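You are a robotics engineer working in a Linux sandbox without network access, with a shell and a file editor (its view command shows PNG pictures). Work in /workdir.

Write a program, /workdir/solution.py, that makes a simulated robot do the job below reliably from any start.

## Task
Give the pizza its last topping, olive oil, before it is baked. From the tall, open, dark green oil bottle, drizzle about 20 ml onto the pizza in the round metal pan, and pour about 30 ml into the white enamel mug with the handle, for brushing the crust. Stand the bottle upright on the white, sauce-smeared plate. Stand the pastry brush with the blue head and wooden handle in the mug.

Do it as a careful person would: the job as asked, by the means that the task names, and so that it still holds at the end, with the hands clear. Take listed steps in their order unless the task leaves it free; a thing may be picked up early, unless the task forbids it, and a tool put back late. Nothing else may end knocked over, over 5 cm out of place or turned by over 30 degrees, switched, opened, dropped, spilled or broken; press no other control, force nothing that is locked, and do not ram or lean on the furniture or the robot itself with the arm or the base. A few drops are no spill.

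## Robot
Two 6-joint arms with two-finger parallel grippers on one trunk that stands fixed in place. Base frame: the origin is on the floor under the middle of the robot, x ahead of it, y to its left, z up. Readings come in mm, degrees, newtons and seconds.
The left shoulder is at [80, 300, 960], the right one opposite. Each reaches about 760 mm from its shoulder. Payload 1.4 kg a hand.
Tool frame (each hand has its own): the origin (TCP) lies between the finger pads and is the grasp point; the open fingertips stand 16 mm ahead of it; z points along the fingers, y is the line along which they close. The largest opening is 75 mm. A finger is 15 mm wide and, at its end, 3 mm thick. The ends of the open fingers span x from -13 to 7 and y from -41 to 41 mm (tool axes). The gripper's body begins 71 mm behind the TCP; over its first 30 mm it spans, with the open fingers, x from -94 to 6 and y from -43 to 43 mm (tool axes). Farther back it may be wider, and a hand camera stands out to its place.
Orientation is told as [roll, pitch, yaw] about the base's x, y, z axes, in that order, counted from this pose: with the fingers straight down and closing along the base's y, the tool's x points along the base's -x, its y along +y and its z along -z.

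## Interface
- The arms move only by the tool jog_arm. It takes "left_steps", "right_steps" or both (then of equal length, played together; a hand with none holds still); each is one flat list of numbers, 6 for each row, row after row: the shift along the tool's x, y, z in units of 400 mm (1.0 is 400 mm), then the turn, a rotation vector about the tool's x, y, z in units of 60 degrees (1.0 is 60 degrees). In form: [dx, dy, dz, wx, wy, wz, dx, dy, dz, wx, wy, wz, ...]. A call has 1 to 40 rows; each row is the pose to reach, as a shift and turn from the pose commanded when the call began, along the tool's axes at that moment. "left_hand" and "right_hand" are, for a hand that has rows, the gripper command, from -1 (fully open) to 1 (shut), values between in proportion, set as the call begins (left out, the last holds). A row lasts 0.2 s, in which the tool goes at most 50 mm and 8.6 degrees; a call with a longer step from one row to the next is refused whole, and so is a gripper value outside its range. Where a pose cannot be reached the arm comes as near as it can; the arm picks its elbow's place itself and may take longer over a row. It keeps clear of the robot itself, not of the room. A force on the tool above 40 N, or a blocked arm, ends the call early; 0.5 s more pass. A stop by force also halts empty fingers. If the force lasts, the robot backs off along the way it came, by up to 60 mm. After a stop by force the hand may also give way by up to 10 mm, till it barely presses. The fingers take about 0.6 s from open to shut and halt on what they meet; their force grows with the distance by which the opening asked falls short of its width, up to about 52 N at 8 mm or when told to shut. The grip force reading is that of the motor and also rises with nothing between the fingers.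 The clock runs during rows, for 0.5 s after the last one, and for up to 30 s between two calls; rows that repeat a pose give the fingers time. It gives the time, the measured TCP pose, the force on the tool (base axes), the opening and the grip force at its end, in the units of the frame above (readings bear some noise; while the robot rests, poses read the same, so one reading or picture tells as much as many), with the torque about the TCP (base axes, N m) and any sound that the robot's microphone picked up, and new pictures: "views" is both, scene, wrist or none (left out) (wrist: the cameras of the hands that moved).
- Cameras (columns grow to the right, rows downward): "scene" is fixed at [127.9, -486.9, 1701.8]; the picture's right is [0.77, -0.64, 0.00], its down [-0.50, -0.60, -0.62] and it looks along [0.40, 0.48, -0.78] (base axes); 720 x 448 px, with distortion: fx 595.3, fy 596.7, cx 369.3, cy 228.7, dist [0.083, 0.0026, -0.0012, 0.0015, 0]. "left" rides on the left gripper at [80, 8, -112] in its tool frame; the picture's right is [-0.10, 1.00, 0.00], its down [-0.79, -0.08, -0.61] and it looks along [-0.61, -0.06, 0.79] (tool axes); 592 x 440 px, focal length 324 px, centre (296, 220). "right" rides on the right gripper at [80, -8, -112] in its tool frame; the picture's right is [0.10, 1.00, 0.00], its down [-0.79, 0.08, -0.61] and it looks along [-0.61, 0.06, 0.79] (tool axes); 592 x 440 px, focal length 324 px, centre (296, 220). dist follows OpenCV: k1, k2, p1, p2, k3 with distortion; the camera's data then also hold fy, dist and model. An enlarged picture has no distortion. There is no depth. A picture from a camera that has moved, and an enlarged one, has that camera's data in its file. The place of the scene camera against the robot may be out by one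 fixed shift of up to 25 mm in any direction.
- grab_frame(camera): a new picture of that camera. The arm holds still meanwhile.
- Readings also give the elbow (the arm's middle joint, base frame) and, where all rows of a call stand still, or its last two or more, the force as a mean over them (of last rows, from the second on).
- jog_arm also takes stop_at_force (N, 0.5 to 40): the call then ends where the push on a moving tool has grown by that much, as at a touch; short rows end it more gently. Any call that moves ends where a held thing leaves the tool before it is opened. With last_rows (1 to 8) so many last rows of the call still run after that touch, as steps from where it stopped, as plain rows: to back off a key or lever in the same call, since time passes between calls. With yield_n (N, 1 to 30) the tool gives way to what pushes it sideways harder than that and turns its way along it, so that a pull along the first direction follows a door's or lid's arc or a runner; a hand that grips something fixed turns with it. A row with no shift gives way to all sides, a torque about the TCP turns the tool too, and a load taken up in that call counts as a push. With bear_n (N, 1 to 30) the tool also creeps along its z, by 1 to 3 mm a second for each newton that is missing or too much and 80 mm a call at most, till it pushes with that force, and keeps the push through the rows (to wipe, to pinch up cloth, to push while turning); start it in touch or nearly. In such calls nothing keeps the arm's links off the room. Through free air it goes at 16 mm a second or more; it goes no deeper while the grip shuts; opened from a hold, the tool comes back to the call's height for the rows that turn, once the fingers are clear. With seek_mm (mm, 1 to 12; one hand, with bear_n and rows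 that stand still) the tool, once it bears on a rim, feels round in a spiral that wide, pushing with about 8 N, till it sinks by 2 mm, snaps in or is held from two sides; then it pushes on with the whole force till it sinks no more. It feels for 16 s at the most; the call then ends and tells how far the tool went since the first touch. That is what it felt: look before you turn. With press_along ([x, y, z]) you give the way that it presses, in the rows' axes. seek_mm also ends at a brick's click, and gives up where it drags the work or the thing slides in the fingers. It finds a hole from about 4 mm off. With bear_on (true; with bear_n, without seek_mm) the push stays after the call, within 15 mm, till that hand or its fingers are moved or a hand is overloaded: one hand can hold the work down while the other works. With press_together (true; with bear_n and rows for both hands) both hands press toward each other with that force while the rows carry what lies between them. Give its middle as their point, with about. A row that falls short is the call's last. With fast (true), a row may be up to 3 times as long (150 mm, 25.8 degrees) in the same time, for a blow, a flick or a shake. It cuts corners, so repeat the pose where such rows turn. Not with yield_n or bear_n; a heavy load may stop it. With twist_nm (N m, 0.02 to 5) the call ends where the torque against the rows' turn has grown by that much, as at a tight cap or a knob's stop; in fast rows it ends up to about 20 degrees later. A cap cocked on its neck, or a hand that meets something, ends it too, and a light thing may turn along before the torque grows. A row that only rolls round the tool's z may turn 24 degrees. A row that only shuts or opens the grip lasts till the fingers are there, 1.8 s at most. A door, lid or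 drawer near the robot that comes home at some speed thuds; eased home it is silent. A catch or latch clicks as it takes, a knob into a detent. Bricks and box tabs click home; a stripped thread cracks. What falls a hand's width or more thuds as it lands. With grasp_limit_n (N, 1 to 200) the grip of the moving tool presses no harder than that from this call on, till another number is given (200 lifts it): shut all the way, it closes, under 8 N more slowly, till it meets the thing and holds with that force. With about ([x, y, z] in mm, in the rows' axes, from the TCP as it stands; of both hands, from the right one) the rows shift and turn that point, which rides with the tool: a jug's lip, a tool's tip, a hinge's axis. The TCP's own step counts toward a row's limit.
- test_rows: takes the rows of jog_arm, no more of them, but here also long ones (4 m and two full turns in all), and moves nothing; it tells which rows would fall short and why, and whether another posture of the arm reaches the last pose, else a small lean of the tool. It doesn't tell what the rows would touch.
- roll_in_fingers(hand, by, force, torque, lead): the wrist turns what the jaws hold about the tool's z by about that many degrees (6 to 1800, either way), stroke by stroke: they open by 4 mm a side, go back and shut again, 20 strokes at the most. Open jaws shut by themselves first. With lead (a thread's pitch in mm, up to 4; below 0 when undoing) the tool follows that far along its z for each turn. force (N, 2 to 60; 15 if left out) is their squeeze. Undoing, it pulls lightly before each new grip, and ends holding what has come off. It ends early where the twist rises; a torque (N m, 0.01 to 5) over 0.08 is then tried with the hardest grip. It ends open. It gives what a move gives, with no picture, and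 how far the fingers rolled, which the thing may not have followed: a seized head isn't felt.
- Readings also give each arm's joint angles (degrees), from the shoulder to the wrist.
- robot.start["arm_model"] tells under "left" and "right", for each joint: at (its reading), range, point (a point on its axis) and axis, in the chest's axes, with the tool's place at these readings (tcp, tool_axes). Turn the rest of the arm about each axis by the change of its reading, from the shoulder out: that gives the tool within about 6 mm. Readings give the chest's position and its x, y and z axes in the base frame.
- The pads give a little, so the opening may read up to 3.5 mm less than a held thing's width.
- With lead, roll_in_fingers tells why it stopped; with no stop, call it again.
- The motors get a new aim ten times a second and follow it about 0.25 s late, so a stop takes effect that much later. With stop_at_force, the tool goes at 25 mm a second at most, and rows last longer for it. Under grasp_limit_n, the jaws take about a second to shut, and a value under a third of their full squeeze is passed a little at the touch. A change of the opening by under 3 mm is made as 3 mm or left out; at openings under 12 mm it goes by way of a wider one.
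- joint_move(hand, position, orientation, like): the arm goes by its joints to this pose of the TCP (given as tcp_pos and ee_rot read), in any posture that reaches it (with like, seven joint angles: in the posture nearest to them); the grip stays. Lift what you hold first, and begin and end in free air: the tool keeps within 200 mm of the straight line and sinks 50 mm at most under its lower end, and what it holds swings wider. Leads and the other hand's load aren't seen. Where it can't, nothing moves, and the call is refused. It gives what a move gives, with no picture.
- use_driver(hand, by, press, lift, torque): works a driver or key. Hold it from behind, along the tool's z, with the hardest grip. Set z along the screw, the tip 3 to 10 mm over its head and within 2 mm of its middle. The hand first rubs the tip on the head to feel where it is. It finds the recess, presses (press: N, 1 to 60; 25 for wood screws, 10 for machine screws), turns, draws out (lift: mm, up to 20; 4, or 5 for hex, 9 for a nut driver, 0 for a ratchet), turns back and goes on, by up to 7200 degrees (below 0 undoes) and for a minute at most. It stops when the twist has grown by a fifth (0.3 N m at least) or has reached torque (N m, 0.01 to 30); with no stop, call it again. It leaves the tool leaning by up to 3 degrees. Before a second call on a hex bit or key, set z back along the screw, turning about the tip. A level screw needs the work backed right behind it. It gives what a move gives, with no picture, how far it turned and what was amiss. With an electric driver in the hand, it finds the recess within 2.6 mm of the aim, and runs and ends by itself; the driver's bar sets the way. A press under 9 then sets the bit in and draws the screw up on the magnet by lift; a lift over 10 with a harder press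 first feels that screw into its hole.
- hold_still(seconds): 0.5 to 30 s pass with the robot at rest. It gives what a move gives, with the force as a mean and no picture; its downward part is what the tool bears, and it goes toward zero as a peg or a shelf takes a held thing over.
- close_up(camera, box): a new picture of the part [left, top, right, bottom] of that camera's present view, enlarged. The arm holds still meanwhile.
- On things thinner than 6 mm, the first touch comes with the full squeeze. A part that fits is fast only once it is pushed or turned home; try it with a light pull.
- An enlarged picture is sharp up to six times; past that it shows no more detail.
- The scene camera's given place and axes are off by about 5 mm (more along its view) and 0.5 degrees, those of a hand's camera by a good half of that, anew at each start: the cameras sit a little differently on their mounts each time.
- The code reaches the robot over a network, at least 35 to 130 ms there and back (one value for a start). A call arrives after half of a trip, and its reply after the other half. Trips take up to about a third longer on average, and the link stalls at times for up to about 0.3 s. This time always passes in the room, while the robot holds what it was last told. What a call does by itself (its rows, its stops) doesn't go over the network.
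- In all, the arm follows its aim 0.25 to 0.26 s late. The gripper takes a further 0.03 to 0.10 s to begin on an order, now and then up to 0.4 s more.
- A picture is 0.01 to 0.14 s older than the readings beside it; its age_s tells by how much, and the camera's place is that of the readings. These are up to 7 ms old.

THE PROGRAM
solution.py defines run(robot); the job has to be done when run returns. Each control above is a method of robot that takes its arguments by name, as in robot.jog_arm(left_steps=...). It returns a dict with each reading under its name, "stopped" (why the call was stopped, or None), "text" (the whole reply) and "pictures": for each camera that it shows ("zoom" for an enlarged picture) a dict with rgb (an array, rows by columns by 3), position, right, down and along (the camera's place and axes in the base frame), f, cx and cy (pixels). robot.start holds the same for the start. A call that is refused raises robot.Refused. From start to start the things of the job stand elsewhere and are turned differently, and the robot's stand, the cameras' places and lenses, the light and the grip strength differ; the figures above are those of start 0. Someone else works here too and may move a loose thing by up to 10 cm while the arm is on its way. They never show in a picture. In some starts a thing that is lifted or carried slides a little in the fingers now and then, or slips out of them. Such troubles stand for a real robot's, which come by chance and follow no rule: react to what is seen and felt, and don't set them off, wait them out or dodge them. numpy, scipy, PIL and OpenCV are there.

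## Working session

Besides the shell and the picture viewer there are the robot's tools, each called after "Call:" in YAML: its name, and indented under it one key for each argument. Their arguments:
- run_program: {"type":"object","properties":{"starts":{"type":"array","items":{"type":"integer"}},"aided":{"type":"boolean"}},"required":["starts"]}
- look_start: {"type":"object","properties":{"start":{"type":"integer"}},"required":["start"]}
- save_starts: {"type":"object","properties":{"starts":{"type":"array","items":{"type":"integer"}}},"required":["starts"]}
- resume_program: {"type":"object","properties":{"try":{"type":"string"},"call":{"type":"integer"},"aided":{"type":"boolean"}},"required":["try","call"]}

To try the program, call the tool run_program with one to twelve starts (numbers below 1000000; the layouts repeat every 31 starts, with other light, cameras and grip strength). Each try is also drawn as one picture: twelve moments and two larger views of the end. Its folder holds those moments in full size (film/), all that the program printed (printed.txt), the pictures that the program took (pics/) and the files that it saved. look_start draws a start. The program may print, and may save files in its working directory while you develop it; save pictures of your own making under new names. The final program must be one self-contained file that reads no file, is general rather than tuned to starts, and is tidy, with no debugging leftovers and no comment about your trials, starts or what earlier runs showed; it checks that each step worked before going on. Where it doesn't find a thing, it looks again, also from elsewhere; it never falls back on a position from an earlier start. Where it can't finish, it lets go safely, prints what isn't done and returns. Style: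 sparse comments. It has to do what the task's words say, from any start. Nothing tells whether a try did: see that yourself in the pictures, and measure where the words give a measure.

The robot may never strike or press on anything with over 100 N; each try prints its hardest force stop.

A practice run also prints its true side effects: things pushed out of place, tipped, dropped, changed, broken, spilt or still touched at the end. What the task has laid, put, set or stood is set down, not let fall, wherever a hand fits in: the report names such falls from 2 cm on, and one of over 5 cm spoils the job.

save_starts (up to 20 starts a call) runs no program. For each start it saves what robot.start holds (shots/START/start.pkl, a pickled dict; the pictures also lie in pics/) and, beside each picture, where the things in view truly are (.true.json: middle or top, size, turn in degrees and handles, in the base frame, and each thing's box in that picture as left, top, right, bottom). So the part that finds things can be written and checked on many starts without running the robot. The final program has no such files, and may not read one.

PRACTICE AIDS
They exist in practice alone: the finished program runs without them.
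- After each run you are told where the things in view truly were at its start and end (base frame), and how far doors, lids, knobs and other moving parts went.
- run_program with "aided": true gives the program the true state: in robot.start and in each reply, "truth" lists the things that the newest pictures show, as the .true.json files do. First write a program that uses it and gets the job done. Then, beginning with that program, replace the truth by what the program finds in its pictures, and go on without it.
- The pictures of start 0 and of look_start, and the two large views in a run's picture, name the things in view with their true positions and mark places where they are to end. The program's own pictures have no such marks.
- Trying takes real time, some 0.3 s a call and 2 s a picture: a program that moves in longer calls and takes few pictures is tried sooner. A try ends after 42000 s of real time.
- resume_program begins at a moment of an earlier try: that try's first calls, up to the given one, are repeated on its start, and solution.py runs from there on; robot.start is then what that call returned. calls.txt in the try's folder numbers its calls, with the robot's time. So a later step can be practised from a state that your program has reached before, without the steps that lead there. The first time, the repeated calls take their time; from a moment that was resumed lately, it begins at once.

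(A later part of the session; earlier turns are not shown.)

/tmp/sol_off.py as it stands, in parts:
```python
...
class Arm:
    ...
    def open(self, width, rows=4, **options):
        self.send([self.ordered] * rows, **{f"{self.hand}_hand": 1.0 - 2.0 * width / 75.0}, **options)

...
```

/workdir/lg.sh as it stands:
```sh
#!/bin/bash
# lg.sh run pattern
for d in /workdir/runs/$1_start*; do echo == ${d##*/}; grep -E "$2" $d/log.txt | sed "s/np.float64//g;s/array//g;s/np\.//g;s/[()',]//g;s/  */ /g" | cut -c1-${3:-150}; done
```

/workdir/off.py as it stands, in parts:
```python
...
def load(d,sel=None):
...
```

```bash
cd /workdir/src && cat calib.py find.py
```

```text
def features(view):
    """Rays and descriptors, taken from the picture and from its top-down rectification."""
    sift = cv2.SIFT_create(2000, contrastThreshold=0.012, enable_precise_upscale=True)
    grey = cv2.cvtColor(view.rgb, cv2.COLOR_RGB2GRAY)
    plain = np.array([[1, 0, -view.centre[0]], [0, 1, -view.centre[1]], [0, 0, view.f]])
    flat = view.T[:3, :3].T @ [[1, 0, -520], [0, -1, 520], [0, 0, -280]]
    rays, codes = [], []
    for to_ray, size in ((plain, grey.shape), (flat, (1040, 1040))):
        ray = np.dstack([*np.mgrid[:size[0], :size[1]][::-1], np.ones(size)]) @ to_ray.T
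        uv = (ray[..., :2] / np.maximum(ray[..., 2:], 1.0) * view.f + view.centre).astype(np.float32)
        free = cv2.erode(cv2.remap(view.free, uv, None, cv2.INTER_NEAREST), np.ones((7, 7))) * (ray[..., 2] > 1.0)
        x, y, w, h = cv2.boundingRect(free.astype(np.uint8))
        if min(w, h) < 50:
            continue
        image = cv2.remap(grey, uv[y:y + h, x:x + w], None, cv2.INTER_CUBIC, borderMode=cv2.BORDER_REPLICATE)
        points, found = sift.detectAndCompute(image, free[y:y + h, x:x + w].astype(np.uint8))
        if len(points) >= 20:
            rays.append(unit(np.array([[p.pt[0] + x, p.pt[1] + y, 1.0] for p in points]) @ to_ray.T))
            codes.append(np.sqrt(found / found.sum(1, keepdims=True)))
    return list(zip(rays, codes))


def epipolar(Ti, Tj, A, B):
    """Angular miss of matched rays and its derivative by the turn and shift of both cameras."""
    a, b, base = A @ Ti[:3, :3].T, B @ Tj[:3, :3].T, Tj[:3, 3] - Ti[:3, 3]
    u, v = np.cross(b, base), np.cross(base, a)
    size = np.sqrt((u * u + v * v).sum(1))[:, None]
    normal = np.cross(a, b) / size
    miss = normal @ base
    normal -= np.outer(miss, base) / (base @ base)
    return miss, np.c_[np.cross(a, u) / size, -normal, np.cross(b, v) / size, normal]


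def matches(views):
    found, pairs = [features(view) for view in views], []
    for i, j in itertools.combinations(range(len(views)), 2):
        rays = [np.zeros((0, 6))]
        for (A, a), (B, b) in zip(found[i], found[j]):
            alike = a @ b.T
            rows, best, back = np.arange(len(a)), alike.argmax(1), alike.argmax(0)
            first = alike[rows, best]
            alike[rows, best] = -1.0
            rays.append(np.c_[A, B[best]][(1.0 - first < 0.64 * (1.0 - alike.max(1))) & (back[best] == rows)])
        A, B = np.hsplit(np.unique(np.vstack(rays), axis=0), 2)
        near = abs(epipolar(views[i].T, views[j].T, A, B)[0]) < 0.14
        A, B = A[near], B[near]
        if len(A) < 15:
            continue
        _, agree = cv2.findEssentialMat(A[:, :2] / A[:, 2:], B[:, :2] / B[:, 2:], np.eye(3), cv2.RANSAC, 0.999, 1 / FOCAL)
        if agree is not None and agree.sum() >= max(14, 0.4 * len(A)):
            pairs.append((i, j, A[agree.ravel() > 0], B[agree.ravel() > 0]))
    return pairs


class Calibration:
    """Fits both arms' errors so that matched rays meet and known rims lie level on one table."""

    def __init__(self, arms, views):
        self.arms, self.views = arms, views
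        each = np.r_[np.repeat([0.5, 3.0, 0.3, 2.5], 3), 10.0, 4.0, 3.0]
        # Unknowns: each view's own small error, three rims' shifts, both arms' errors, the table's height.
        self.prior = np.r_[np.tile(np.repeat([math.radians(0.15), 1.0], 3), len(views)), [50.0, 50.0, 0.7] * 3, each, each, 50.0]
        self.x, self.count = np.zeros(len(self.prior)), 6 * len(views) + 9
        self.pairs = matches(views)

    def place_views(self):
        """Sets the views' poses; gives the derivative of poses and rims by the unknowns."""
        spread = np.eye(self.count, len(self.x))
        spread[self.count - 7::3, -1] = 1.0
        for i, view in enumerate(self.views):
            first, own = self.count + 15 * self.arms.index(view.arm), self.x[6 * i:6 * i + 6]
            view.arm.error = self.x[first:first + 15].copy()
            T = view.arm.camera(view.q, view.told, view.arm.error)
            for k, step in enumerate(np.eye(15) * 0.01):
                U = view.arm.camera(view.q, view.told, view.arm.error + step)
                D = U[:3, :3] @ T[:3, :3].T
                spread[6 * i:6 * i + 6, first + k] = np.r_[(D - D.T)[[2, 0, 1], [1, 2, 0]] / 2, U[:3, 3] - T[:3, 3]] / 0.01
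            view.T = pose(turned(np.degrees(own[:3])) @ T[:3, :3], T[:3, 3] + own[3:])
        return spread

    def fit(self, scales, feet=None):
        """Gives the median miss of the matched rays in pixels."""
        for scale in scales:
            spread, terms = self.place_views(), []
            for i, j, A, B in self.pairs:
                miss, J = epipolar(self.views[i].T, self.views[j].T, A, B)
                terms.append((miss * FOCAL, J * FOCAL, min(scale, 0.6) if feet else scale, np.r_[6 * i:6 * i + 6, 6 * j:6 * j + 6]))
            typical = float(np.median(abs(np.concatenate([term[0] for term in terms]))))
            for k, name in enumerate(feet or ()):
                own = np.arange(3) + self.count - 9 + 3 * k
                foot = feet[name] + spread[own] @ self.x
                for i, view in enumerate(self.views):
                    miss, J = rim_misses(name, view, foot, rim_points(name, view, foot, 3.0 + 2.0 * scale))
                    terms.append((miss, J, scale, np.r_[6 * i:6 * i + 6, own]))
            H, g = np.zeros((self.count, self.count)), np.zeros(self.count)
            for miss, J, width, own in terms:
                weighted = J.T / (width**2 + miss**2)
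                H[np.ix_(own, own)] += weighted @ J
                g[own] += weighted @ miss
            self.x -= np.linalg.solve(spread.T @ H @ spread + np.diag(self.prior**-2.0), spread.T @ g + self.x / self.prior**2)
        self.place_views()
        return typical

    def level(self):
        """The median height at which well-spread rays meet."""
        heights = []
        for i, j, A, B in self.pairs:
            Ti, Tj = self.views[i].T, self.views[j].T
            a, b, base = A @ Ti[:3, :3].T, B @ Tj[:3, :3].T, Tj[:3, 3] - Ti[:3, 3]
            ab = (a * b).sum(1)
            z = Ti[2, 3] + a[:, 2] * (a @ base - ab * (b @ base)) / (1.0 - ab**2 + 1e-9)
            heights += list(z[(ab < 0.985) & (z > 500.0)])
        return float(np.median(heights))


def calibrate(arms, views, middle, half):
    """Sets the arms' errors and the views' poses; gives the table's height."""
    calibration = Calibration(arms, views)
    if len(calibration.pairs) < len(views) // 2:
        raise Failure("the hand cameras show too little")
    calibration.fit((30, 15, 8, 4, 2, 1, 1, 0.6, 0.6, 0.6))
    start = np.array([*middle, calibration.level() - 8.0])
    fits = {name: fit_rim(name, views, rim_candidates(name, views, start, half, 1)[0][0], 20.0) for name in RIMS}
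    feet = {name: foot for name, (foot, share) in fits.items() if share > 0.3}
    if not feet:
        return start[2]
    table = np.median([foot[2] for foot in feet.values()])
    calibration.fit((3, 2, 2, 1, 1, 1, 0.7, 0.7, 0.7, 0.7), {name: np.r_[foot[:2], table] for name, foot in feet.items()})
    return table + calibration.x[-1]


# Rims: radius, height over the table, and the brightness across them from inside to outside.
RIMS = {"pan": (180.6, 44.0, (-0.5, 1.0, -0.5)), "plate": (99.3, 19.0, (1.0, 0.0, -1.0)),
        "mug": (43.0, 78.0, (0.5, -1.0, 0.5))}


def edge_field(log, free, blur):
    """Edge directions as doubled angles, with a strength that saturates."""
    soft = cv2.GaussianBlur(log, (0, 0), max(0.8, blur / 2.0))
    gx, gy = cv2.Sobel(soft, -1, 1, 0) / 8.0, cv2.Sobel(soft, -1, 0, 1) / 8.0
    xx, yy, xy = (gx * gx).mean(2), (gy * gy).mean(2), (gx * gy).mean(2)
    size = np.sqrt(xx + yy) + 1e-6
    weight = cv2.erode(free, np.ones((5, 5))) / (size * (size + 0.03 / max(1.0, blur / 1.6)))
    return cv2.GaussianBlur(np.dstack([(xx - yy) * weight, 2.0 * xy * weight]), (0, 0), blur)


def grid(middle, half, step):
    across = np.arange(-round(half / step), round(half / step) + 1) * step
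    return np.dstack(np.meshgrid(middle[0] + across, middle[1] + across))


def spread(view, image, xy, z):
    """The picture laid onto a level grid, and where it was seen."""
    uv = view.project(np.dstack([xy, np.full(xy.shape[:2], z)])).astype(np.float32)
    return cv2.remap(image, uv, None, cv2.INTER_LINEAR), cv2.remap(view.free, uv, None, cv2.INTER_LINEAR)


def peaks(score, count, apart):
    score, found = score.copy(), []
    for _ in range(count):
        i, j = np.unravel_index(score.argmax(), score.shape)
        found.append((i, j))
        score[max(0, i - apart):i + apart + 1, max(0, j - apart):j + apart + 1] = -9.0
    return found


def ring(centre, radius, count=90):
    turn = np.arange(count) * 2.0 * math.pi / count
    return centre + radius * np.c_[np.cos(turn), np.sin(turn), np.zeros(count)]


def rim_points(name, view, foot, reach):
    """Where a rim shows within reach (mm) of its expected place: ring indices, pixels, normals, count in view."""
    radius, height, profile = RIMS[name]
    uv = view.project(ring(foot + height * UP, radius))
    along = unit(np.roll(uv, -1, 0) - np.roll(uv, 1, 0))
    normal = np.c_[-along[:, 1], along[:, 0]]
    pixel = view.f / np.linalg.norm(foot + height * UP - view.T[:3, 3])
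    side, far = int(4 * max(2.0, 2.6 * pixel)), int(4 * max(2.0, reach * pixel))
    offsets = np.arange(-far - side, far + side + 1) / 4.0
    grey = cv2.GaussianBlur(view.log.mean(2), (0, 0), max(0.6, side / 16.0))
    across = sample(grey, uv[:, None] + normal[:, None] * offsets[:, None])
    answer = sum(w * across[:, k * side:k * side + 2 * far + 1] for k, w in enumerate(profile))
    best, seen = answer.argmax(1), sample(view.free, uv) > 0.99
    good = seen & (answer.max(1) > 0.07) & (best > 0) & (best < 2 * far)
    return np.flatnonzero(good), (uv + normal * offsets[best + side, None])[good], normal[good], seen.sum()


def rim_misses(name, view, foot, points):
    """Pixel misses, and their derivative by the camera's turn and shift and by the foot point."""
    radius, height, _ = RIMS[name]
    rim, normal = ring(foot + height * UP, radius)[points[0]], points[2]
    uv, away = view.project(rim), rim - view.T[:3, 3]
    pull = np.c_[normal * view.f, -(normal * (uv - view.centre)).sum(1)] @ view.T[:3, :3].T / (away @ view.T[:3, 2:3])
    return ((uv - points[1]) * normal).sum(1), np.c_[np.cross(pull, away), -pull, pull]


def fit_rim(name, views, foot, loose):
    """The fitted foot point and the share of the visible rim that agrees with it."""
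    level, share = foot[2], 0.0
    for reach in (8.0, 6.0, 4.0):
        marks = [(view, rim_points(name, view, foot, reach)) for view in views]
        if sum(len(points[0]) for _, points in marks) < 20:
            return foot, 0.0
        for _ in range(4):
            rows = [np.c_[rim_misses(name, view, foot, points)] * np.linalg.norm(foot - view.T[:3, 3]) / view.f
                    for view, points in marks]
            miss, J = np.vstack(rows)[:, 0], np.vstack(rows)[:, 7:]
            weighted = J.T / (1.0 + (4.0 * miss / reach) ** 2)
            foot = foot - np.linalg.solve(weighted @ J + np.diag([0.01, 0.01, loose**-2]),
                                          weighted @ miss + UP * (foot[2] - level) / loose**2)
        share = (abs(miss) < 1.5).sum() / (sum(points[3] for _, points in marks) + 10.0)
    return foot, share


def rim_candidates(name, views, middle, half, count):
    radius, height, _ = RIMS[name]
    xy = grid(middle, half + radius, 3.0)
    field, seen = 0.0, 0.0
    for view in views:
        log, free = spread(view, view.log, xy, middle[2] + height)
        field, seen = field + edge_field(log, free, 1.2), seen + free
    x, y = grid((0.0, 0.0), radius + 6.0, 3.0).transpose(2, 0, 1)
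    r = np.hypot(x, y) + 1e-6
    band = np.exp(-((r - radius) / 3.0) ** 2)
    band /= band.sum()
    blend = lambda image, kernel: cv2.filter2D(np.ascontiguousarray(image), -1, kernel, borderType=cv2.BORDER_CONSTANT)
    score = blend(field[..., 0], band * (x * x - y * y) / r**2) + blend(field[..., 1], band * 2 * x * y / r**2)
    score /= blend(seen, band) + 0.25 * math.sqrt(len(views))
    score[abs(xy - middle[:2]).max(2) > half] = -9.0
    return [(np.array([*xy[i, j], middle[2]]), score[i, j]) for i, j in peaks(score, count, 6)]


# The bottle's sections: height, outer half-width, squareness. Its labels are on the -y and +y faces.
SECTIONS = np.array([[0, 29, 4.8], [4, 31, 4.8], [192, 31, 4.8], [202, 28.5, 3.6], [215, 20.5, 2.4], [228, 13.6, 2],
                     [288, 13.6, 2]])
TALL, WALL, BOTTOM = 288.0, 3.0, 8.0
LABELS = ((-1.0, 25.5, (89.0, 165.0), (20.0, 165.0)), (1.0, 22.0, (37.0, 144.5), (37.0, 144.5)))


def section(z, inset=0.0, count=72):
    half, power = (np.interp(z, SECTIONS[:, 0], column) for column in SECTIONS.T[1:])
    way = ring(np.zeros(3), 1.0, count)
    return way * (half - inset) / (abs(way) ** power).sum(1, keepdims=True) ** (1.0 / power) + z * UP


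def face_at(x):
    return 31.0 * (1.0 - abs(x / 31.0) ** 4.8) ** (1 / 4.8)


def shell(heights, inset):
    """Points, normals and upward tangents of the glass, section by section."""
    points = np.array([section(z, inset) for z in heights])
    up = unit(np.array([section(z + 1.0, inset) - section(z - 1.0, inset) for z in heights]))
    return points, unit(np.cross(np.roll(points, -1, 1) - np.roll(points, 1, 1), up)), up


SHELLS = shell(np.arange(10.0, 284.0, 7.0), 0.0), shell(np.arange(14.0, 190.0, 10.0), WALL)


def bottle_edges(eye):
    """Points and directions of the edges that show from the eye, all in the bottle's frame."""
    parts = []
    for points, normals, up in SHELLS:
        facing, rows = abs((normals * unit(eye - points)).sum(2)), np.arange(len(points))
        left = np.cross(eye, points)[..., 2] > 0.0
        for side in (left, ~left):
            pick = np.where(side, facing, 9.0).argmin(1)
            parts.append(np.c_[points[rows, pick], up[rows, pick]][facing[rows, pick] < 0.15])
    for z, count in ((1.5, 36), (TALL, 12)):
        loop = section(z, count=count)
        loop = np.c_[loop, unit(np.roll(loop, -1, 0) - np.roll(loop, 1, 0))]
        parts.append(loop[(loop[:, :2] @ eye[:2] > 0.0) | (z == TALL)])
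    for side, half, levels, (low, high) in LABELS:
        if side * eye[1] - 31.0 > 0.2 * abs(eye[0]):
            parts.append([[x, side * face_at(x), z, 1, 0, 0] for z in levels for x in np.linspace(4.0 - half, half - 4.0, 12)])
            parts.append([[x, side * face_at(x), z, 0, 0, 1] for x in (-half, half) for z in np.linspace(low + 4, high - 4, 14)])
    return np.hsplit(np.vstack(parts), 2)


def edge_votes(view, points, ways, blur):
    """How well the picture's edges follow the given ones (blur in pixels), and which of them are in view."""
    if blur not in view.fields:
        view.fields[blur] = np.dstack([edge_field(view.log, view.free, blur), view.free])
    uv = view.project(points)
    x, y = np.moveaxis(unit(view.project(points + ways) - uv), -1, 0)
    field = sample(view.fields[blur], uv)
    return field[..., 0] * (y * y - x * x) - field[..., 1] * 2.0 * x * y, field[..., 2]


def bottle_score(views, B, blur, shifts=np.zeros((1, 3))):
    """Mean edge agreement of the bottle at pose B, for each shift; blur in mm."""
    votes, seen = 0.0, 40.0
    for view in views:
        points, ways = bottle_edges(apply(inv(B), view.T[:3, 3]))
        pixels = blur * view.f / np.linalg.norm(apply(B, 140.0 * UP) - view.T[:3, 3])
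        pixels = 1.5 ** max(0, round(math.log(pixels, 1.5)))
        vote, free = edge_votes(view, apply(B, points) + shifts[:, None], ways @ B[:3, :3].T, pixels)
        votes, seen = votes + vote.sum(1), seen + free.sum(1)
    return votes / seen


def climb(score, steps, rounds=4):
    """The offsets from zero, found by a shrinking pattern search, at which the score is highest."""
    x, best = np.zeros(len(steps)), score(np.zeros(len(steps)))
    for size in 0.5 ** np.arange(rounds):
        for _ in range(8):
            before = x
            for step in np.diag(steps) * size:
                for trial in (x + step, x - step):
                    value = score(trial)
                    if value > best:
                        x, best = trial, value
                        break
            if x is before:
                break
            value = score(2.0 * x - before)
            if value > best:
                x, best = 2.0 * x - before, value
    return x, best


def standing(x):
    return pose(rz(x[3]), x[:3])


def fit_bottle(views, B, reach=0.0, turns=(0.0,)):
    """The pose and score of a standing bottle near B."""
    views = [view for view in views if sample(view.free, view.project(apply(B, np.outer([20, 80, 140, 200], UP)))).any()]
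    if not views:
        return B, 0.0
    shifts = np.c_[grid((0.0, 0.0), reach, 3.0).reshape(-1, 2), np.zeros((2 * round(reach / 3.0) + 1) ** 2)]
    scores = np.array([bottle_score(views, B @ standing([0, 0, 0, turn]), 2.5, shifts) for turn in turns])
    fits = []
    for k in np.argsort(-scores.max(1))[:3]:
        C = shifted(shifts[scores[k].argmax()]) @ B @ standing([0, 0, 0, turns[k]])
        for blur in (2.5, 1.0):
            held = lambda x: 0.002 * (C[2, 3] + x[2] - B[2, 3]) ** 2
            x, score = climb(lambda x: bottle_score(views, C @ standing(x), blur)[0] - held(x), [blur, blur, 1.0, 2 * blur], 3)
            C = C @ standing(x)
        fits.append((C, score))
    return max(fits, key=lambda fit: fit[1])


def tint(view, table, weights, low, high):
    """A 0..1 map of one colour contrast, counted from the table's own colour."""
    contrast = cv2.GaussianBlur(view.log, (0, 0), 0.7) @ np.float32(weights)
    patch, free = spread(view, contrast, grid((560.0, 60.0), 500.0, 10.0), table)
    bright = spread(view, view.log.min(2), grid((560.0, 60.0), 500.0, 10.0), table)[0][free > 0.99]
    neutral = np.median(patch[free > 0.99][bright >= np.median(bright)]) if len(bright) > 30 else 0.0
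    return np.clip((contrast - np.clip(neutral, -0.15, 0.15) - low) / (high - low), 0.0, 1.0).astype(np.float32)


def find_bottle(views, middle, half):
    xy, green, seen = grid(middle, half, 5.0), 0.0, 3.0
    for view in views:
        image = tint(view, middle[2], (-0.6, 1.0, -0.4), 0.06, 0.16)
        for z in (25.0, 60.0, 100.0, 140.0, 180.0, 210.0):
            value, free = spread(view, image, xy, middle[2] + z)
            green, seen = green + value * free, seen + free
    score = cv2.GaussianBlur(green / seen, (0, 0), 3.0)
    places = [(i, j) for i, j in peaks(score, 3, 8) if score[i, j] > 0.7 * score.max()]
    fits = [fit_bottle(views, shifted([*xy[i, j], middle[2]]), 27.0, np.arange(0.0, 360.0, 12.0)) for i, j in places]
    return max(fits, key=lambda fit: fit[1]) if fits else (shifted(middle), 0.0)


def brush_masks(u, v):
    """Weights for wood and for blue at places along and across the brush; its head is at +u."""
    box = lambda low, high, half: (np.clip(np.minimum(u - low, high - u) / 3.0 + 0.5, 0, 1)
                                   * np.clip((half - abs(v)) / 3.0 + 0.5, 0, 1))
    masks = []
    for low, high, half in ((-102.0, 44.0, 9.0), (44.0, 103.0, 18.0)):
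        inner, outer = box(low, high, half), box(low - 10.0, high + 10.0, half + 12.0)
        masks.append(inner / inner.sum() - (outer - inner) / (outer - inner).sum())
    return masks


def find_brush(views, middle, half, near=None):
    """The pose of a lying brush and its score. If it is known to lie near a pose, a part of it will do."""
    z, maps = middle[2] + 6.0, []
    for view in views:
        wood = tint(view, middle[2], (1, 0, -1), 0.15, 0.35) * (1.0 - tint(view, middle[2], (1, -1, 0), 0.45, 0.6))
        maps.append(np.dstack([wood, tint(view, middle[2], (0, -1, 1), 0.18, 0.33)]) - 0.5)

    def mosaic(xy):
        total, seen = 0.0, 0.02
        for view, image in zip(views, maps):
            value, free = spread(view, image, xy, z)
            weight = free * (400.0 / np.linalg.norm(np.dstack([xy, np.full(free.shape, z)]) - view.T[:3, 3], axis=2)) ** 2
            total, seen = total + value * weight[..., None], seen + weight
        return (total / seen[..., None]).astype(np.float32), seen > 0.1

    xy, best = grid(middle, half + 110.0, 4.0), (-1.0, middle[:2], 0.0)
    image, kernel = mosaic(xy)[0], grid((0.0, 0.0), 120.0, 4.0)
    for yaw in np.arange(0.0, 360.0, 6.0) if near is None else heading_of(near[:, 0]) + np.arange(-12.0, 13.0, 6.0):
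        masks = brush_masks(*(kernel @ rz(yaw)[:2, :2]).transpose(2, 0, 1))
        wood, blue = (cv2.filter2D(image[..., k].copy(), -1, masks[k], borderType=cv2.BORDER_CONSTANT) for k in (0, 1))
        score = np.maximum(wood, 0.0) * (0.4 + np.maximum(blue, 0.0)) * (abs(xy - middle[:2]).max(2) <= half)
        if score.max() > best[0]:
            best = (score.max(), xy.reshape(-1, 2)[score.argmax()], yaw)
    B, xy = standing([*best[1], z, best[2]]), grid(best[1], 135.0, 1.5)
    image, seen = mosaic(xy)
    moved = lambda x: B @ standing([x[0], x[1], 0.0, x[2]])
    masks_at = lambda C: np.dstack(brush_masks(*((xy - C[:2, 3]) @ C[:2, :2]).transpose(2, 0, 1)))
    x, score = climb(lambda x: (image * masks_at(moved(x))).sum(), [3.0, 2.0, 2.0])
    in_view = 0.5 * abs(masks_at(moved(x)))[seen].sum()
    return moved(x), score / max(in_view, 1.7 if near is None else 0.6)


def clutter_map(views, middle, half):
    """A function that gives 0 for places on the bare table and up to 1 elsewhere."""
    xy, layers = grid(middle, half, 5.0), []
    for view in views:
        log, free = spread(view, cv2.GaussianBlur(view.log, (0, 0), 1.0), xy, middle[2])
        near = np.linalg.norm(xy - view.T[:2, 3], axis=2) < 2.5 * (view.T[2, 3] - middle[2])
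        seen = near & (cv2.erode(free, np.ones((3, 3))) > 0.99)
        if seen.sum() > 500:
            odd = log - np.median(log[seen & (log.min(2) >= np.median(log.min(2)[seen]))], axis=0)
            edges = np.linalg.norm(cv2.morphologyEx(log, cv2.MORPH_GRADIENT, np.ones((3, 3))), axis=2)
            layers.append(np.where(seen, np.minimum(1.0, edges + np.ptp(odd, axis=2) + 0.15 * abs(odd.mean(2))), np.nan))
    bare = 1.0 - np.ma.median(np.ma.masked_invalid(layers), axis=0).filled(1.0).astype(np.float32)
    return lambda points: 1.0 - sample(bare, (points[..., :2] - xy[0, 0]) / 5.0)
```

```bash
cd /workdir && cat off.py t27.py t38.py t39.py; ls runs | tail -8; ls runs/013_start1; cat runs/013_start1/printed.txt | head; ./lg.sh 013 "PASS|fit_held|weigh" 130
```

```text
"""Offline access to recorded tries."""
import sys,glob,pickle,json,os,types,time
import numpy as np,cv2
from mont import mont
np.set_printoptions(precision=1,suppress=True,linewidth=170)
def build(*names):
    m=types.ModuleType('sol'); src=''.join(open(f'/workdir/src/{n}.py').read() for n in names if os.path.exists(f'/workdir/src/{n}.py'))
    open('/tmp/sol_off.py','w').write(src); exec(compile(src,'/tmp/sol_off.py','exec'),m.__dict__); return m
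S=build('kin','arm','calib','plan','find','moves','oil','bench','job')
def truth(i):
    th={}
    for c in ('left','right','scene'):
        for t in json.load(open(f'/workdir/shots/{i%31}/pics/000_{c}.true.json'))['things']: th[t['name']]=t
    return th
class FakeRobot:
    def __init__(s,i=0): s.start=pickle.load(open(f'/workdir/shots/{i}/start.pkl','rb'))
    class Refused(Exception): pass
def arms_of(rec=None,i=0):
    r=FakeRobot(i); A=[S.Arm(r,h) for h in S.SIDE]
    if rec:
        for a in A: a.error=rec['error'][a.hand].copy(); a.mount=rec['mount'][a.hand]
    return A
def load(d,sel=None):
    if not os.path.isdir(d): d=sorted(glob.glob(f'/workdir/runs/*_start{d}'))[-1]
    rec=pickle.load(open(d+'/rec.pkl','rb')); A=arms_of(rec)
    fs=[f for f in sorted(glob.glob(d+'/pics/*.png')) if not os.path.basename(f).startswith('000_')]
    assert len(fs)>=len(rec['views']),(len(fs),len(rec['views']))
    V=[]
    for k,(e,f) in enumerate(zip(rec['views'],fs)):
        if sel and not sel(k,e): V.append(None); continue
        rgb=np.ascontiguousarray(cv2.imread(f)[:,:,::-1]); assert (rgb[::97,::89]==e['sig']).all(),f
        a=A[e['hand']=='right']; T=e['told']; a.read=e['q']
        v=S.View(a,dict(rgb=rgb,f=e['f'],cx=e['centre'][0]+.5,cy=e['centre'][1]+.5,right=T[:3,0],down=T[:3,1],along=T[:3,2],position=T[:3,3]))
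        v.T=e['T']; v.file=f; v.by=e['by']; v.n=k; v.clock=e['clock']; v.truth=e['truth']; V.append(v)
    rec['dir']=d; rec['start']=int(d.split('start')[-1])
    return rec,A,V
def bgr(v): return np.ascontiguousarray(v.rgb[:,:,::-1])
def dots(im,uv,col=(0,0,255),s=1,r=1):
    for u in np.reshape(uv,(-1,2)):
        if np.isfinite(u).all() and abs(u).max()<5e3: cv2.circle(im,(int(round(((u[0]+.5)*s-.5)*8)),int(round(((u[1]+.5)*s-.5)*8))),int(r*8),col,-1,cv2.LINE_AA,3)
    return im
def label(im,t): cv2.putText(im,str(t),(5,18),0,0.55,(0,255,255),1); return im
def show(ims,cols=3,scale=1,name='a'): cv2.imwrite(f'/workdir/v/{name}.png',mont(ims,cols,scale))
def mugc(t):
    a=np.radians(t['yaw']); return np.array(t['centre'][:2])-16*np.array([np.cos(a),np.sin(a)])
"""Kinematic dry run of the job with true poses."""
from t22 import *
import traceback
class Dry:
    def __init__(s,i,w):
        s.w=w; J=s.J=S.Job(FakeRobot(0)); J.table=740.; s.ev=[]; s.low=99; s.t=0
        J.at=dict(pan=S.shifted(w['pan']),plate=S.shifted(w['plate']),mug=S.shifted(w['mug']),bottle=w['B'],brush=w['K'])
        J.clutter=lambda p:np.zeros(len(p))
        J.recognise=lambda n,v,h,m=None:J.at[n]
        J.picture=lambda *a,**k:None
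        for a in J.arms:
            a.aim=S.REST.copy(); a.ordered=a.motors(a.aim)
            def send(orders,a=a,**k):
                a.ordered=orders[-1]; s.t+=.6+.2*len(orders)
                if f'{a.hand}_hand' in k:
                    g=(1-k[f'{a.hand}_hand'])*37.5; z=a.pose_at(a.aim)[2,3]
                    a.gap=g if g>1 else 15 if z<800 else 61 if z<930 else 27
            a.send=send; a.joints=lambda a=a:a.aim; a.tool=lambda a=a:a.pose_at(a.aim); a.weigh=lambda:None; a.look=None; a.settle=lambda *x,**k:None
            a.miss=lambda:np.array([0,0,-9.])
        for n in ('shift_bottle','shift_brush','watch','reach'):
            def wrap(*x,f=getattr(J,n),n=n,**k):
                b=dict(J.at); t=time.time(); r=f(*x,**k)
                if n[0]=='s': m=n[6:]; s.ev.append(f"{n}:{r} {(J.at[m]-b[m])[:2,3].round()} {S.angle(J.at[m],b[m]):.0f} t{time.time()-t:.0f}")
                elif n=='reach':
                    T=x[2][-1]; s.ev.append(f"{x[0].hand[0]}@{T[:3,3].round()[[0,2]]} p{np.degrees(np.arcsin(-T[2,2])):.0f}")
                elif not r: s.ev.append('NOWATCH')
                return r
            setattr(J,n,wrap)
if __name__=='__main__':
  rng=np.random.default_rng(int(sys.argv[1]))
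  for i in [int(a) for a in sys.argv[2:]] or range(31):
    w=world(i)
    if int(sys.argv[1]):
        k=rng.choice(['B','K','K','B','mug','plate'])
        for _ in range(100):
            d=S.rz(rng.uniform(0,360))[:,0]*rng.uniform(50,100); n=S.shifted(d)@w[k] if k in 'BK' else w[k]+d
            R=dict(B=45,K=60,mug=60,plate=100,pan=182); P=lambda v:v[:2,3] if v.ndim==2 else v[:2]
            if all(np.linalg.norm(P(n)-P(w[o]))>R[k]+R[o] for o in R if o!=k) and (i==26 or P(n)[0]>w['pan'][0]-360): w[k]=n; print(k,d[:2].round(),end=' '); break
    D=Dry(i,w); t=time.time()
    try:
        D.J.take_bottle(); D.J.put_bottle(); D.J.put_brush(); [D.J.travel(a,S.REST) for a in D.J.arms]; r='ok'
    except S.Failure as e: r='FAIL '+str(e)
    print(i,r,*D.ev,'sim %.0f cpu %.0f'%(D.t,time.time()-t),sep=' | ',flush=True)
import numpy as np,re,glob
from scipy.optimize import least_squares
D=[]
for st in (1,19):
    for l in open(f'runs/013_start{st}/log.txt'):
        m=re.match(r'PASS (\w+) True spin (\S+) V (\S+) onset (\S+) over (\S+) T (\S+) late (\S+) -> (\S+)',l)
        if m and float(m[5])>0: D.append((2*(st==19)+(m[1]=='mug'),float(m[5]),float(m[6]),float(m[8])))
def sim(over,T,p,d,ramp=.6,back=.8):
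    C,n,V0,tau=p; t=np.arange(0,T+3,.02); u=np.interp(t,[0,.8,.8+ramp,.8+ramp+T,.8+ramp+T+back],[over-10,over-2.5,over,over,over-10]); u=np.convolve(np.r_[[u[0]]*14,u],np.ones(15)/15,'valid')
    g=0;x=-9
    for a in u:
        x+=(a-x)*min(1,.02/max(tau,.02)); g+=.02*C*max(0,x-d-max(0,g-V0)/37)**n
    return max(0,g-V0)
for name,fix in (('free',{}),('V0=0',{2:0}),('n1.5',{1:1.5,3:0}),('n2.5',{1:2.5,3:0}),('n2.5 V0=0',{1:2.5,2:0})):
    def P(x): 
        p=list(abs(x[:4]))
        for k,v in fix.items(): p[k]=v
        return p
    f=lambda x:np.r_[[(sim(o,T,P(x),x[4]+x[5+g])-a)/(0.7+.05*a) for g,o,T,a in D],x[5:]/.3]
    r=least_squares(f,[5,1.5,3,.1,1.5,0,0,0,0],diff_step=1e-2); p=P(r.x); d=r.x[4]
    print(name,np.round(p,2),r.x[4:].round(2),'rms %.2f'%np.sqrt(np.mean(r.fun**2)),[round(sim(o,T,p,d+r.x[5+g])-a,1) for g,o,T,a in D])
    if name in('free','n2.5'):
        for T,ramp in ((2,.6),(1,.6),(.4,.6),(.4,.2),(0,.2)):
            o=np.arange(2,9,.1); A=np.array([sim(x,T,p,d,ramp) for x in o]); s=np.gradient(A,o)
            print('  T',T,ramp,[(a,round(np.interp(a,A+o*1e-6,o),1),round(np.interp(a,A+o*1e-6,s),1)) for a in (4,9,18)])
from t27 import *
for i in range(31):
    w=world(i); D=Dry(i,w); J=D.J; out=[]
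    arm=J.arms[0 if i in(24,26) else 1]; sp=J.space(arm,S.LOW,['bottle'],alone=True)
    for pitch in (23.,16.):
      g=S.side_grip(pitch)
      with S.holding(arm,S.inv(g),S.BOTTLE_BALLS,8.9,108.):
        for name in('pan','mug'):
            o=list(S.tipping_options(sp,name,J.at[name][:3,3],S.inv(g),84.)); r=[]
            for sk in (0,15):
                b=S.choose([(c-abs(abs(t.spin)-90)/200-(t.spot[2]-865)*(1/70-1/250),f,t) for c,f,t in o if abs(abs(t.spin)-90)==sk])
                r.append('%5.2f@%d'%(b[0],b[1].spot[2]-740) if b else '    -    ')
            out.append(' '.join(r))
    print('%2d'%i,*out,sep=' | ',flush=True)
012_start0
012_start1
012_start19
012_start20
013_start0
013_start1
013_start19
013_start20
calls.txt
film
film.png
log.txt
pics
printed.txt
rec.pkl
solution.py
== 013_start0
weigh 8.983527769376746 n24
fit_held [ 0.6 -3.9 -2.4] [-0.5 1.9 0.1] 0.34 n26
fit_held [ -0.6 1. -15.4] [-0.4 -1.6 -0.9] 0.89 n30
PASS pan True spin -75 V 432.4 onset 83.36 over -1.0 T 1.0 late 1.04 -> 0.8
fit_held [ -0.8 -1.3 -12. ] [ 0.2 -1.9 -0.3] 0.89 n34
PASS pan True spin -75 V 431.7 onset 83.38 over 2.5 T 1.0 late 1.00 -> 3.9
fit_held [ 0.6 1. -7.4] [-0.3 1.7 0.5] 0.91 n38
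PASS pan True spin -75 V 427.8 onset 83.49 over 3.5 T 1.0 late 1.35 -> 22.3
fit_held [ -4.5 -2.1 -18. ] [ 0.5 -0.5 -0.7] 0.83 n42
PASS pan True spin -75 V 405.6 onset 84.10 over 3.5 T 1.0 late 1.36 -> 17.7
fit_held [ 3. 2.4 -0.6] [-0.3 -1.4 0.4] 0.85 n46
PASS pan True spin -75 V 387.8 onset 84.57 over 3.5 T 2.0 late 0.93 -> 20.5
fit_held [14.9 0.1 -6.9] [ 1.3 -11.7 -0.8] 0.84 n50
PASS mug True spin -60 V 367.3 onset 85.25 over 2.5 T 1.0 late 0.69 -> 1.5
fit_held [ 4.1 0.3 -5.5] [ 1.4 -5.4 0.1] 0.86 n54
PASS mug True spin -60 V 365.8 onset 85.28 over 3.5 T 1.0 late 0.93 -> -1.2
== 013_start1
weigh 8.71781942282902 n24
fit_held [ 0. -3.4 -6. ] [0.3 0.7 3.3] 0.3 n26
fit_held [ 0.5 0.1 -0.1] [-0.2 0.3 0.1] 0.92 n30
PASS pan True spin -75 V 413.0 onset 83.90 over -1.0 T 1.0 late 0.90 -> 0.8
fit_held [-0.1 -0. -0.6] [-0. 0.1 -0.3] 0.93 n34
PASS pan True spin -75 V 412.2 onset 83.92 over 2.5 T 1.0 late 0.68 -> 2.3
fit_held [-0. 0.5 0.3] [ 0.2 -0.6 -0.6] 0.92 n38
PASS pan True spin -75 V 409.9 onset 83.98 over 3.5 T 1.0 late 0.69 -> 11.5
fit_held [-0. 0.5 0.2] [ 0. -0.2 -0.2] 0.91 n42
PASS pan True spin -75 V 398.4 onset 84.29 over 3.5 T 1.0 late 0.84 -> 13.6
fit_held [-0.2 -1.4 0. ] [-0.2 0.4 -0. ] 0.9 n46
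PASS pan True spin -75 V 384.8 onset 84.65 over 3.5 T 2.0 late 0.81 -> 26.6
fit_held [2.8 0.3 0.1] [ 0. -0. 0.2] 0.92 n50
PASS mug True spin -60 V 358.2 onset 85.47 over 2.5 T 1.0 late 0.53 -> 3.2
fit_held [-0.4 -0. 0.1] [-0. -0.1 -0.1] 0.92 n54
PASS mug True spin -60 V 355.1 onset 85.55 over 3.5 T 1.0 late 0.50 -> 13.7
fit_held [0.6 0.1 0. ] [-0. -0. -0.1] 0.92 n58
PASS mug True spin -60 V 341.3 onset 85.89 over 3.5 T 1.0 late 0.48 -> 12.0
fit_held [-1. -0.9 0.1] [ 0.1 -0.4 -0.1] 0.91 n62
PASS mug True spin -60 V 329.3 onset 86.18 over 4.5 T 0.6 late 0.48 -> 22.8
fit_held [-0.4 -0.2 0.4] [-0. -0.1 0. ] 0.91 n66
PASS mug True spin -60 V 306.5 onset 86.74 over 3.0 T 3.0 late 0.38 -> 24.3
== 013_start19
weigh 9.458025726050982 n24
fit_held [-5.6 -2.3 -4.7] [-0. 1.1 2.2] 0.36 n26
fit_held [-0.2 -0.2 -1.1] [ 0.3 0.1 -0.3] 0.92 n30
PASS pan True spin -75 V 489.4 onset 81.65 over -1.0 T 1.0 late 0.57 -> 1.3
fit_held [-1.2 -0. -0.7] [ 0.3 -0.1 -0.1] 0.92 n34
PASS pan True spin -75 V 488.1 onset 81.69 over 2.5 T 1.0 late 0.80 -> 2.3
fit_held [ 1.2 -0. 1.3] [-0.3 -0.2 -0. ] 0.92 n38
PASS pan True spin -75 V 485.9 onset 81.77 over 3.5 T 1.0 late 0.84 -> 14.4
fit_held [-0.1 -0.3 -0.1] [ 0. 0.1 -0.4] 0.92 n42
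PASS pan True spin -75 V 471.4 onset 82.24 over 3.5 T 1.0 late 1.00 -> 16.9
fit_held [-1.1 -0. -0.9] [ 0.1 -0.1 -0.2] 0.91 n46
PASS pan True spin -75 V 454.5 onset 82.74 over 3.5 T 2.0 late 0.99 -> 26.8
fit_held [ 3.5 -0.3 0.3] [ 0. -0.1 0.3] 0.91 n50
PASS mug True spin -60 V 427.7 onset 83.66 over 2.5 T 1.0 late 0.38 -> 2.0
fit_held [ 0. -0. 0.5] [-0.1 0. -0.2] 0.9 n54
PASS mug True spin -60 V 425.7 onset 83.72 over 3.5 T 1.0 late 0.69 -> 13.0
fit_held [-0.1 -0. -0.1] [ 0.2 0.1 -0.1] 0.9 n58
PASS mug True spin -60 V 412.7 onset 84.08 over 3.5 T 1.0 late 0.61 -> 12.7
fit_held [ 0.1 -0. 0.1] [-0. -0.1 -0.2] 0.9 n62
PASS mug True spin -60 V 400.0 onset 84.41 over 4.5 T 0.6 late 0.79 -> 23.2
fit_held [-0.6 -0. -2.1] [ 0.1 0.3 -0. ] 0.9 n66
PASS mug True spin -60 V 376.8 onset 85.01 over 3.0 T 3.0 late 0.60 -> 19.8
== 013_start20
weigh 8.4009426296135 n22
weigh 8.106053003302916 n34
fit_held [ -0.6 -2.6 -14.2] [-0.5 2.7 -0.1] 0.35 n36
fit_held [-4.4 -0. -7.9] [ 0.4 0.8 -0.4] 0.87 n40
PASS pan True spin -60 V 365.0 onset 85.30 over -1.0 T 1.0 late 0.91 -> 0.1
fit_held [ 2.6 -0.1 -17.7] [-0.2 -2.8 0.1] 0.89 n44
PASS pan True spin -60 V 364.9 onset 85.31 over 2.5 T 1.0 late 0.75 -> -0.1
fit_held [ 2. 0.2 -12.5] [ 0.1 -2. 0.1] 0.89 n48
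PASS pan True spin -60 V 365.0 onset 85.31 over 3.5 T 1.0 late 1.26 -> 20.5
fit_held [0. 0. 0.] [0. 0. 0.] 0.0 n52
fit_held [0. 0. 0.] [0. 0. 0.] 0.0 n54
fit_held [ 0. 0. -0.] [0. 0. 0.] 0.0 n56
fit_held [0. 0. 0.] [0. 0. 0.] 0.0 n58
```

```bash
cd /workdir && ./lg.sh 013 "probe" 130 | head -40; python - <<'E'
import pickle,glob,re,collections
for d in sorted(glob.glob('runs/01[23]_start*')):
    try: r=pickle.load(open(d+'/rec.pkl','rb'))
    except Exception as e: print(d,e); continue
    c=[(i,n,rep['text'][:170]) for i,(n,k,rep) in enumerate(r['calls']) if 'out of reach' in rep.get('text','') or rep.get('stopped')]
    print(d,len(r['calls']),r['calls'][-1][2].get('clock'),len(c)); [print('   ',x) for x in c[:3]]
print(r['calls'][5][2].keys()); print(r['calls'][4][2]['text'][:600])
E
nproc
```

```text
== 013_start0
probe 1.04 -1.0883193885393112 [ -3.4 -1. -16.6] [ 0.1 1.4 0.6 -0.8 0.3 -0.7] [703. -36. 929.7]
probe 1.00 -1.098682468310681 [ -1.4 -0.7 -14.3] [ 0.1 1.5 -0.1 -0.8 0.5 -0.8] [732.4 -20.4 915.4]
probe 1.35 -1.1124215784576568 [ -2.2 -1.8 -13. ] [ 0.1 1.4 0.2 -0.7 0.5 -1.1] [667.6 -46.5 909.9]
probe 1.36 -1.1001922647469224 [ -1.5 -0.3 -12.5] [ 0.1 1.4 0.1 -0.9 0.3 -1.2] [715.5 -27. 906.5]
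probe 0.93 -1.1039339291973413 [ -1.5 -0.3 -11.6] [ 0.1 1.4 0.1 -1.2 0.4 -0.7] [682.7 -39.6 900.2]
probe 0.69 -1.241277818167078 [-0. -1.4 -0.9] [ 0.1 0.5 0.3 -1.1 0.8 -0.4] [419.2 -45.6 914.8]
probe 0.93 -1.3807036989883903 [ 0.4 -1.6 -1.3] [ 0. 0.7 0.1 -0.8 0.9 -0.6] [417.5 -46. 910.7]
probe 0.97 -1.4789626849818371 [-0.8 -2.6 -1.6] [ 0.1 0.7 0.4 -1.3 1.1 -0.6] [417.6 -45.4 909.4]
== 013_start1
probe 0.90 -1.0963274020922873 [ -3.1 -0.6 -15.3] [ 0.2 1.2 0.6 -0.6 0.4 -0.7] [703.3 7.2 933.1]
probe 0.68 -1.096289311667953 [ -0.5 -0.9 -12.6] [-0. 1.4 -0.3 -0.4 0.2 -0.6] [714.6 16.4 920.5]
probe 0.69 -1.0962779026587754 [ -1. -0.7 -10.5] [-0. 1.1 0.2 -1. 0.1 -0.6] [688.4 3.7 916.1]
probe 0.84 -1.0962746148457019 [ -1.8 -0.8 -16.1] [ 0.1 1.6 -0. -0.8 0.4 -0.6] [708. 13.1 921.1]
probe 0.81 -1.096270733897584 [ -2.6 -1.9 -14.8] [ 0.1 1.3 0.4 -0.8 0.4 -0.5] [695.2 8. 918.6]
probe 0.53 -1.2217300911382185 [-1.3 -1.3 -8.8] [ 0. 1. 0.3 -0.4 0.3 -0.5] [489.6 82. 915.7]
probe 0.50 -1.221675974626654 [-1.4 -2.1 -9.1] [-0. 0.9 0.2 -0.1 0.2 -0.5] [489.6 82.8 913.2]
probe 0.48 -1.2216589254459271 [-1.7 -0.7 -8.6] [ 0.2 0.9 0.2 -0.5 0.4 -0.3] [489.8 81.7 911.7]
probe 0.48 -1.2233769939812964 [ -2.6 -1.1 -10.6] [ 0.1 1. 0.6 -0.7 0.2 -0.4] [490.6 82.7 910.3]
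probe 0.38 -1.223424409889891 [-1.8 -1.3 -9.7] [ 0.1 1.1 0.3 -0.6 0.5 -0.2] [489.2 82.4 911.9]
== 013_start19
probe 0.57 -1.0935555588255952 [ -2. -0.3 -12.3] [ 0.1 1.3 0.1 -0.8 0.3 -0.5] [680.1 -25.3 926.4]
probe 0.80 -1.0935168013175718 [ -0.8 0.1 -12.2] [ 0.1 1.4 -0.1 -0.9 0.3 -0.7] [710.8 -9.3 918. ]
probe 0.84 -1.0935051266390672 [-0. -0.6 -9.2] [-0. 1.4 -0.2 -1. 0.2 -0.8] [646.6 -36.9 912.4]
probe 1.00 -1.0935001316899713 [ 0.5 0.9 -10.6] [ 0.1 1.7 -0.7 -0.9 0.2 -1. ] [695. -16.2 913.4]
probe 0.99 -1.0934947352127453 [ -1.5 -0.2 -11.6] [ 0.1 1.4 0.1 -0.9 0.3 -0.9] [662.2 -28.3 911.8]
probe 0.38 -1.2187278468093454 [-0.1 -0.1 -4.6] [ 0. 0.8 0.1 -0.6 0.1 -0.4] [379. 78. 909.2]
probe 0.69 -1.218674597146055 [-0.3 -0.4 -4.8] [ 0.2 0.9 0.1 -0.8 0.5 -0.5] [378.3 78.1 907.5]
probe 0.61 -1.2186565083341494 [-0.8 -0.5 -5.4] [ 0.2 0.9 0.1 -0.8 0.5 -0.4] [378.5 78.3 906.8]
probe 0.79 -1.2185897836838535 [-0.2 0.7 -4.1] [ 0.2 1. -0. -0.9 0.5 -0.6] [378.4 77.7 902.5]
probe 0.60 -1.2186348562787641 [-0.6 -0.9 -5.2] [ 0.1 0.9 0.2 -1. 0.4 -0.5] [378.4 79.1 905.5]
== 013_start20
probe 0.91 -1.2079105506181318 [ -1.2 -0.9 -10.8] [ 0.1 1.1 0.2 -0.6 0.5 -0.5] [674.1 -22.4 904.5]
probe 0.75 -1.2024854344647637 [ -1.1 -0.9 -12.7] [ 0.1 1.3 0. -0.5 0.2 -0.6] [696.2 -10.2 895.2]
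probe 1.26 -1.221327869583839 [ -1.1 -1.9 -10.9] [ 0. 1.2 0.1 -0.7 0.6 -0.9] [648.6 -29.4 888.8]
probe 0.68 -1.2368476160250623 [ -2.3 -2. -10.9] [ 0.1 1. 0.5 -0.8 0.7 -0.2] [682. -13.9 884.2]
runs/012_start0 79 None 0
runs/012_start1 71 None 0
runs/012_start19 96 None 0
runs/012_start20 133 None 0
runs/013_start0 165 472.5 1
    (163, 'jog_arm', 'clock: 471.6\nleft_tcp_pos: [300.8, 37.5, 954.1]\nleft_ee_rot: [-38.5, 9.1, 67.5]\nleft_ft_force: [1.1, -0.4, 0.3]\nleft_ft_torque: [0.04, 0.05, -0.04]\nleft_finger_gap: 75.0\n')
runs/013_start1 306 807.4 0
runs/013_start19 272 683.7 0
runs/013_start20 191 None 1
    (158, 'jog_arm', 'clock: 379.2\nleft_tcp_pos: [499.4, 138.3, 1069.3]\nleft_ee_rot: [-35.7, -7.6, 41.8]\nleft_ft_force: [-1.4, 1.2, 0.3]\nleft_ft_torque: [-0.02, -0.03, 0.0]\nleft_finger_gap: 75')
dict_keys(['stopped', 'text', 'taken', 'truth'])
clock: 13.5
left_tcp_pos: [285.2, 564.0, 1090.3]
left_ee_rot: [16.3, -19.0, -30.3]
left_ft_force: [-0.7, -3.0, -3.9]
left_ft_torque: [0.05, 0.01, 0.04]
left_finger_gap: 75.0
left_gripper_force: 0.1
left_joint angles: [-50.0, 5.1, 0.0, 74.8, 80.1, 74.9, -74.9]
left_elbow: [88.0, 333.1, 1223.0]
right_tcp_pos: [306.0, -471.3, 1063.5]
right_ee_rot: [0.2, -20.1, -35.0]
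right_ft_force: [0.8, -0.2, 1.2]
right_ft_torque: [0.04, 0.02, 0.05]
right_finger_gap: 75.0
right_gripper_force: 0.1
right_joint angles: [-34.9, -0.1, 0.0, 85.4, 74.7, 89.9, 0.1]
right_elbow: [76.0, -311.0, 1223.9]
left joints allow 
2
```

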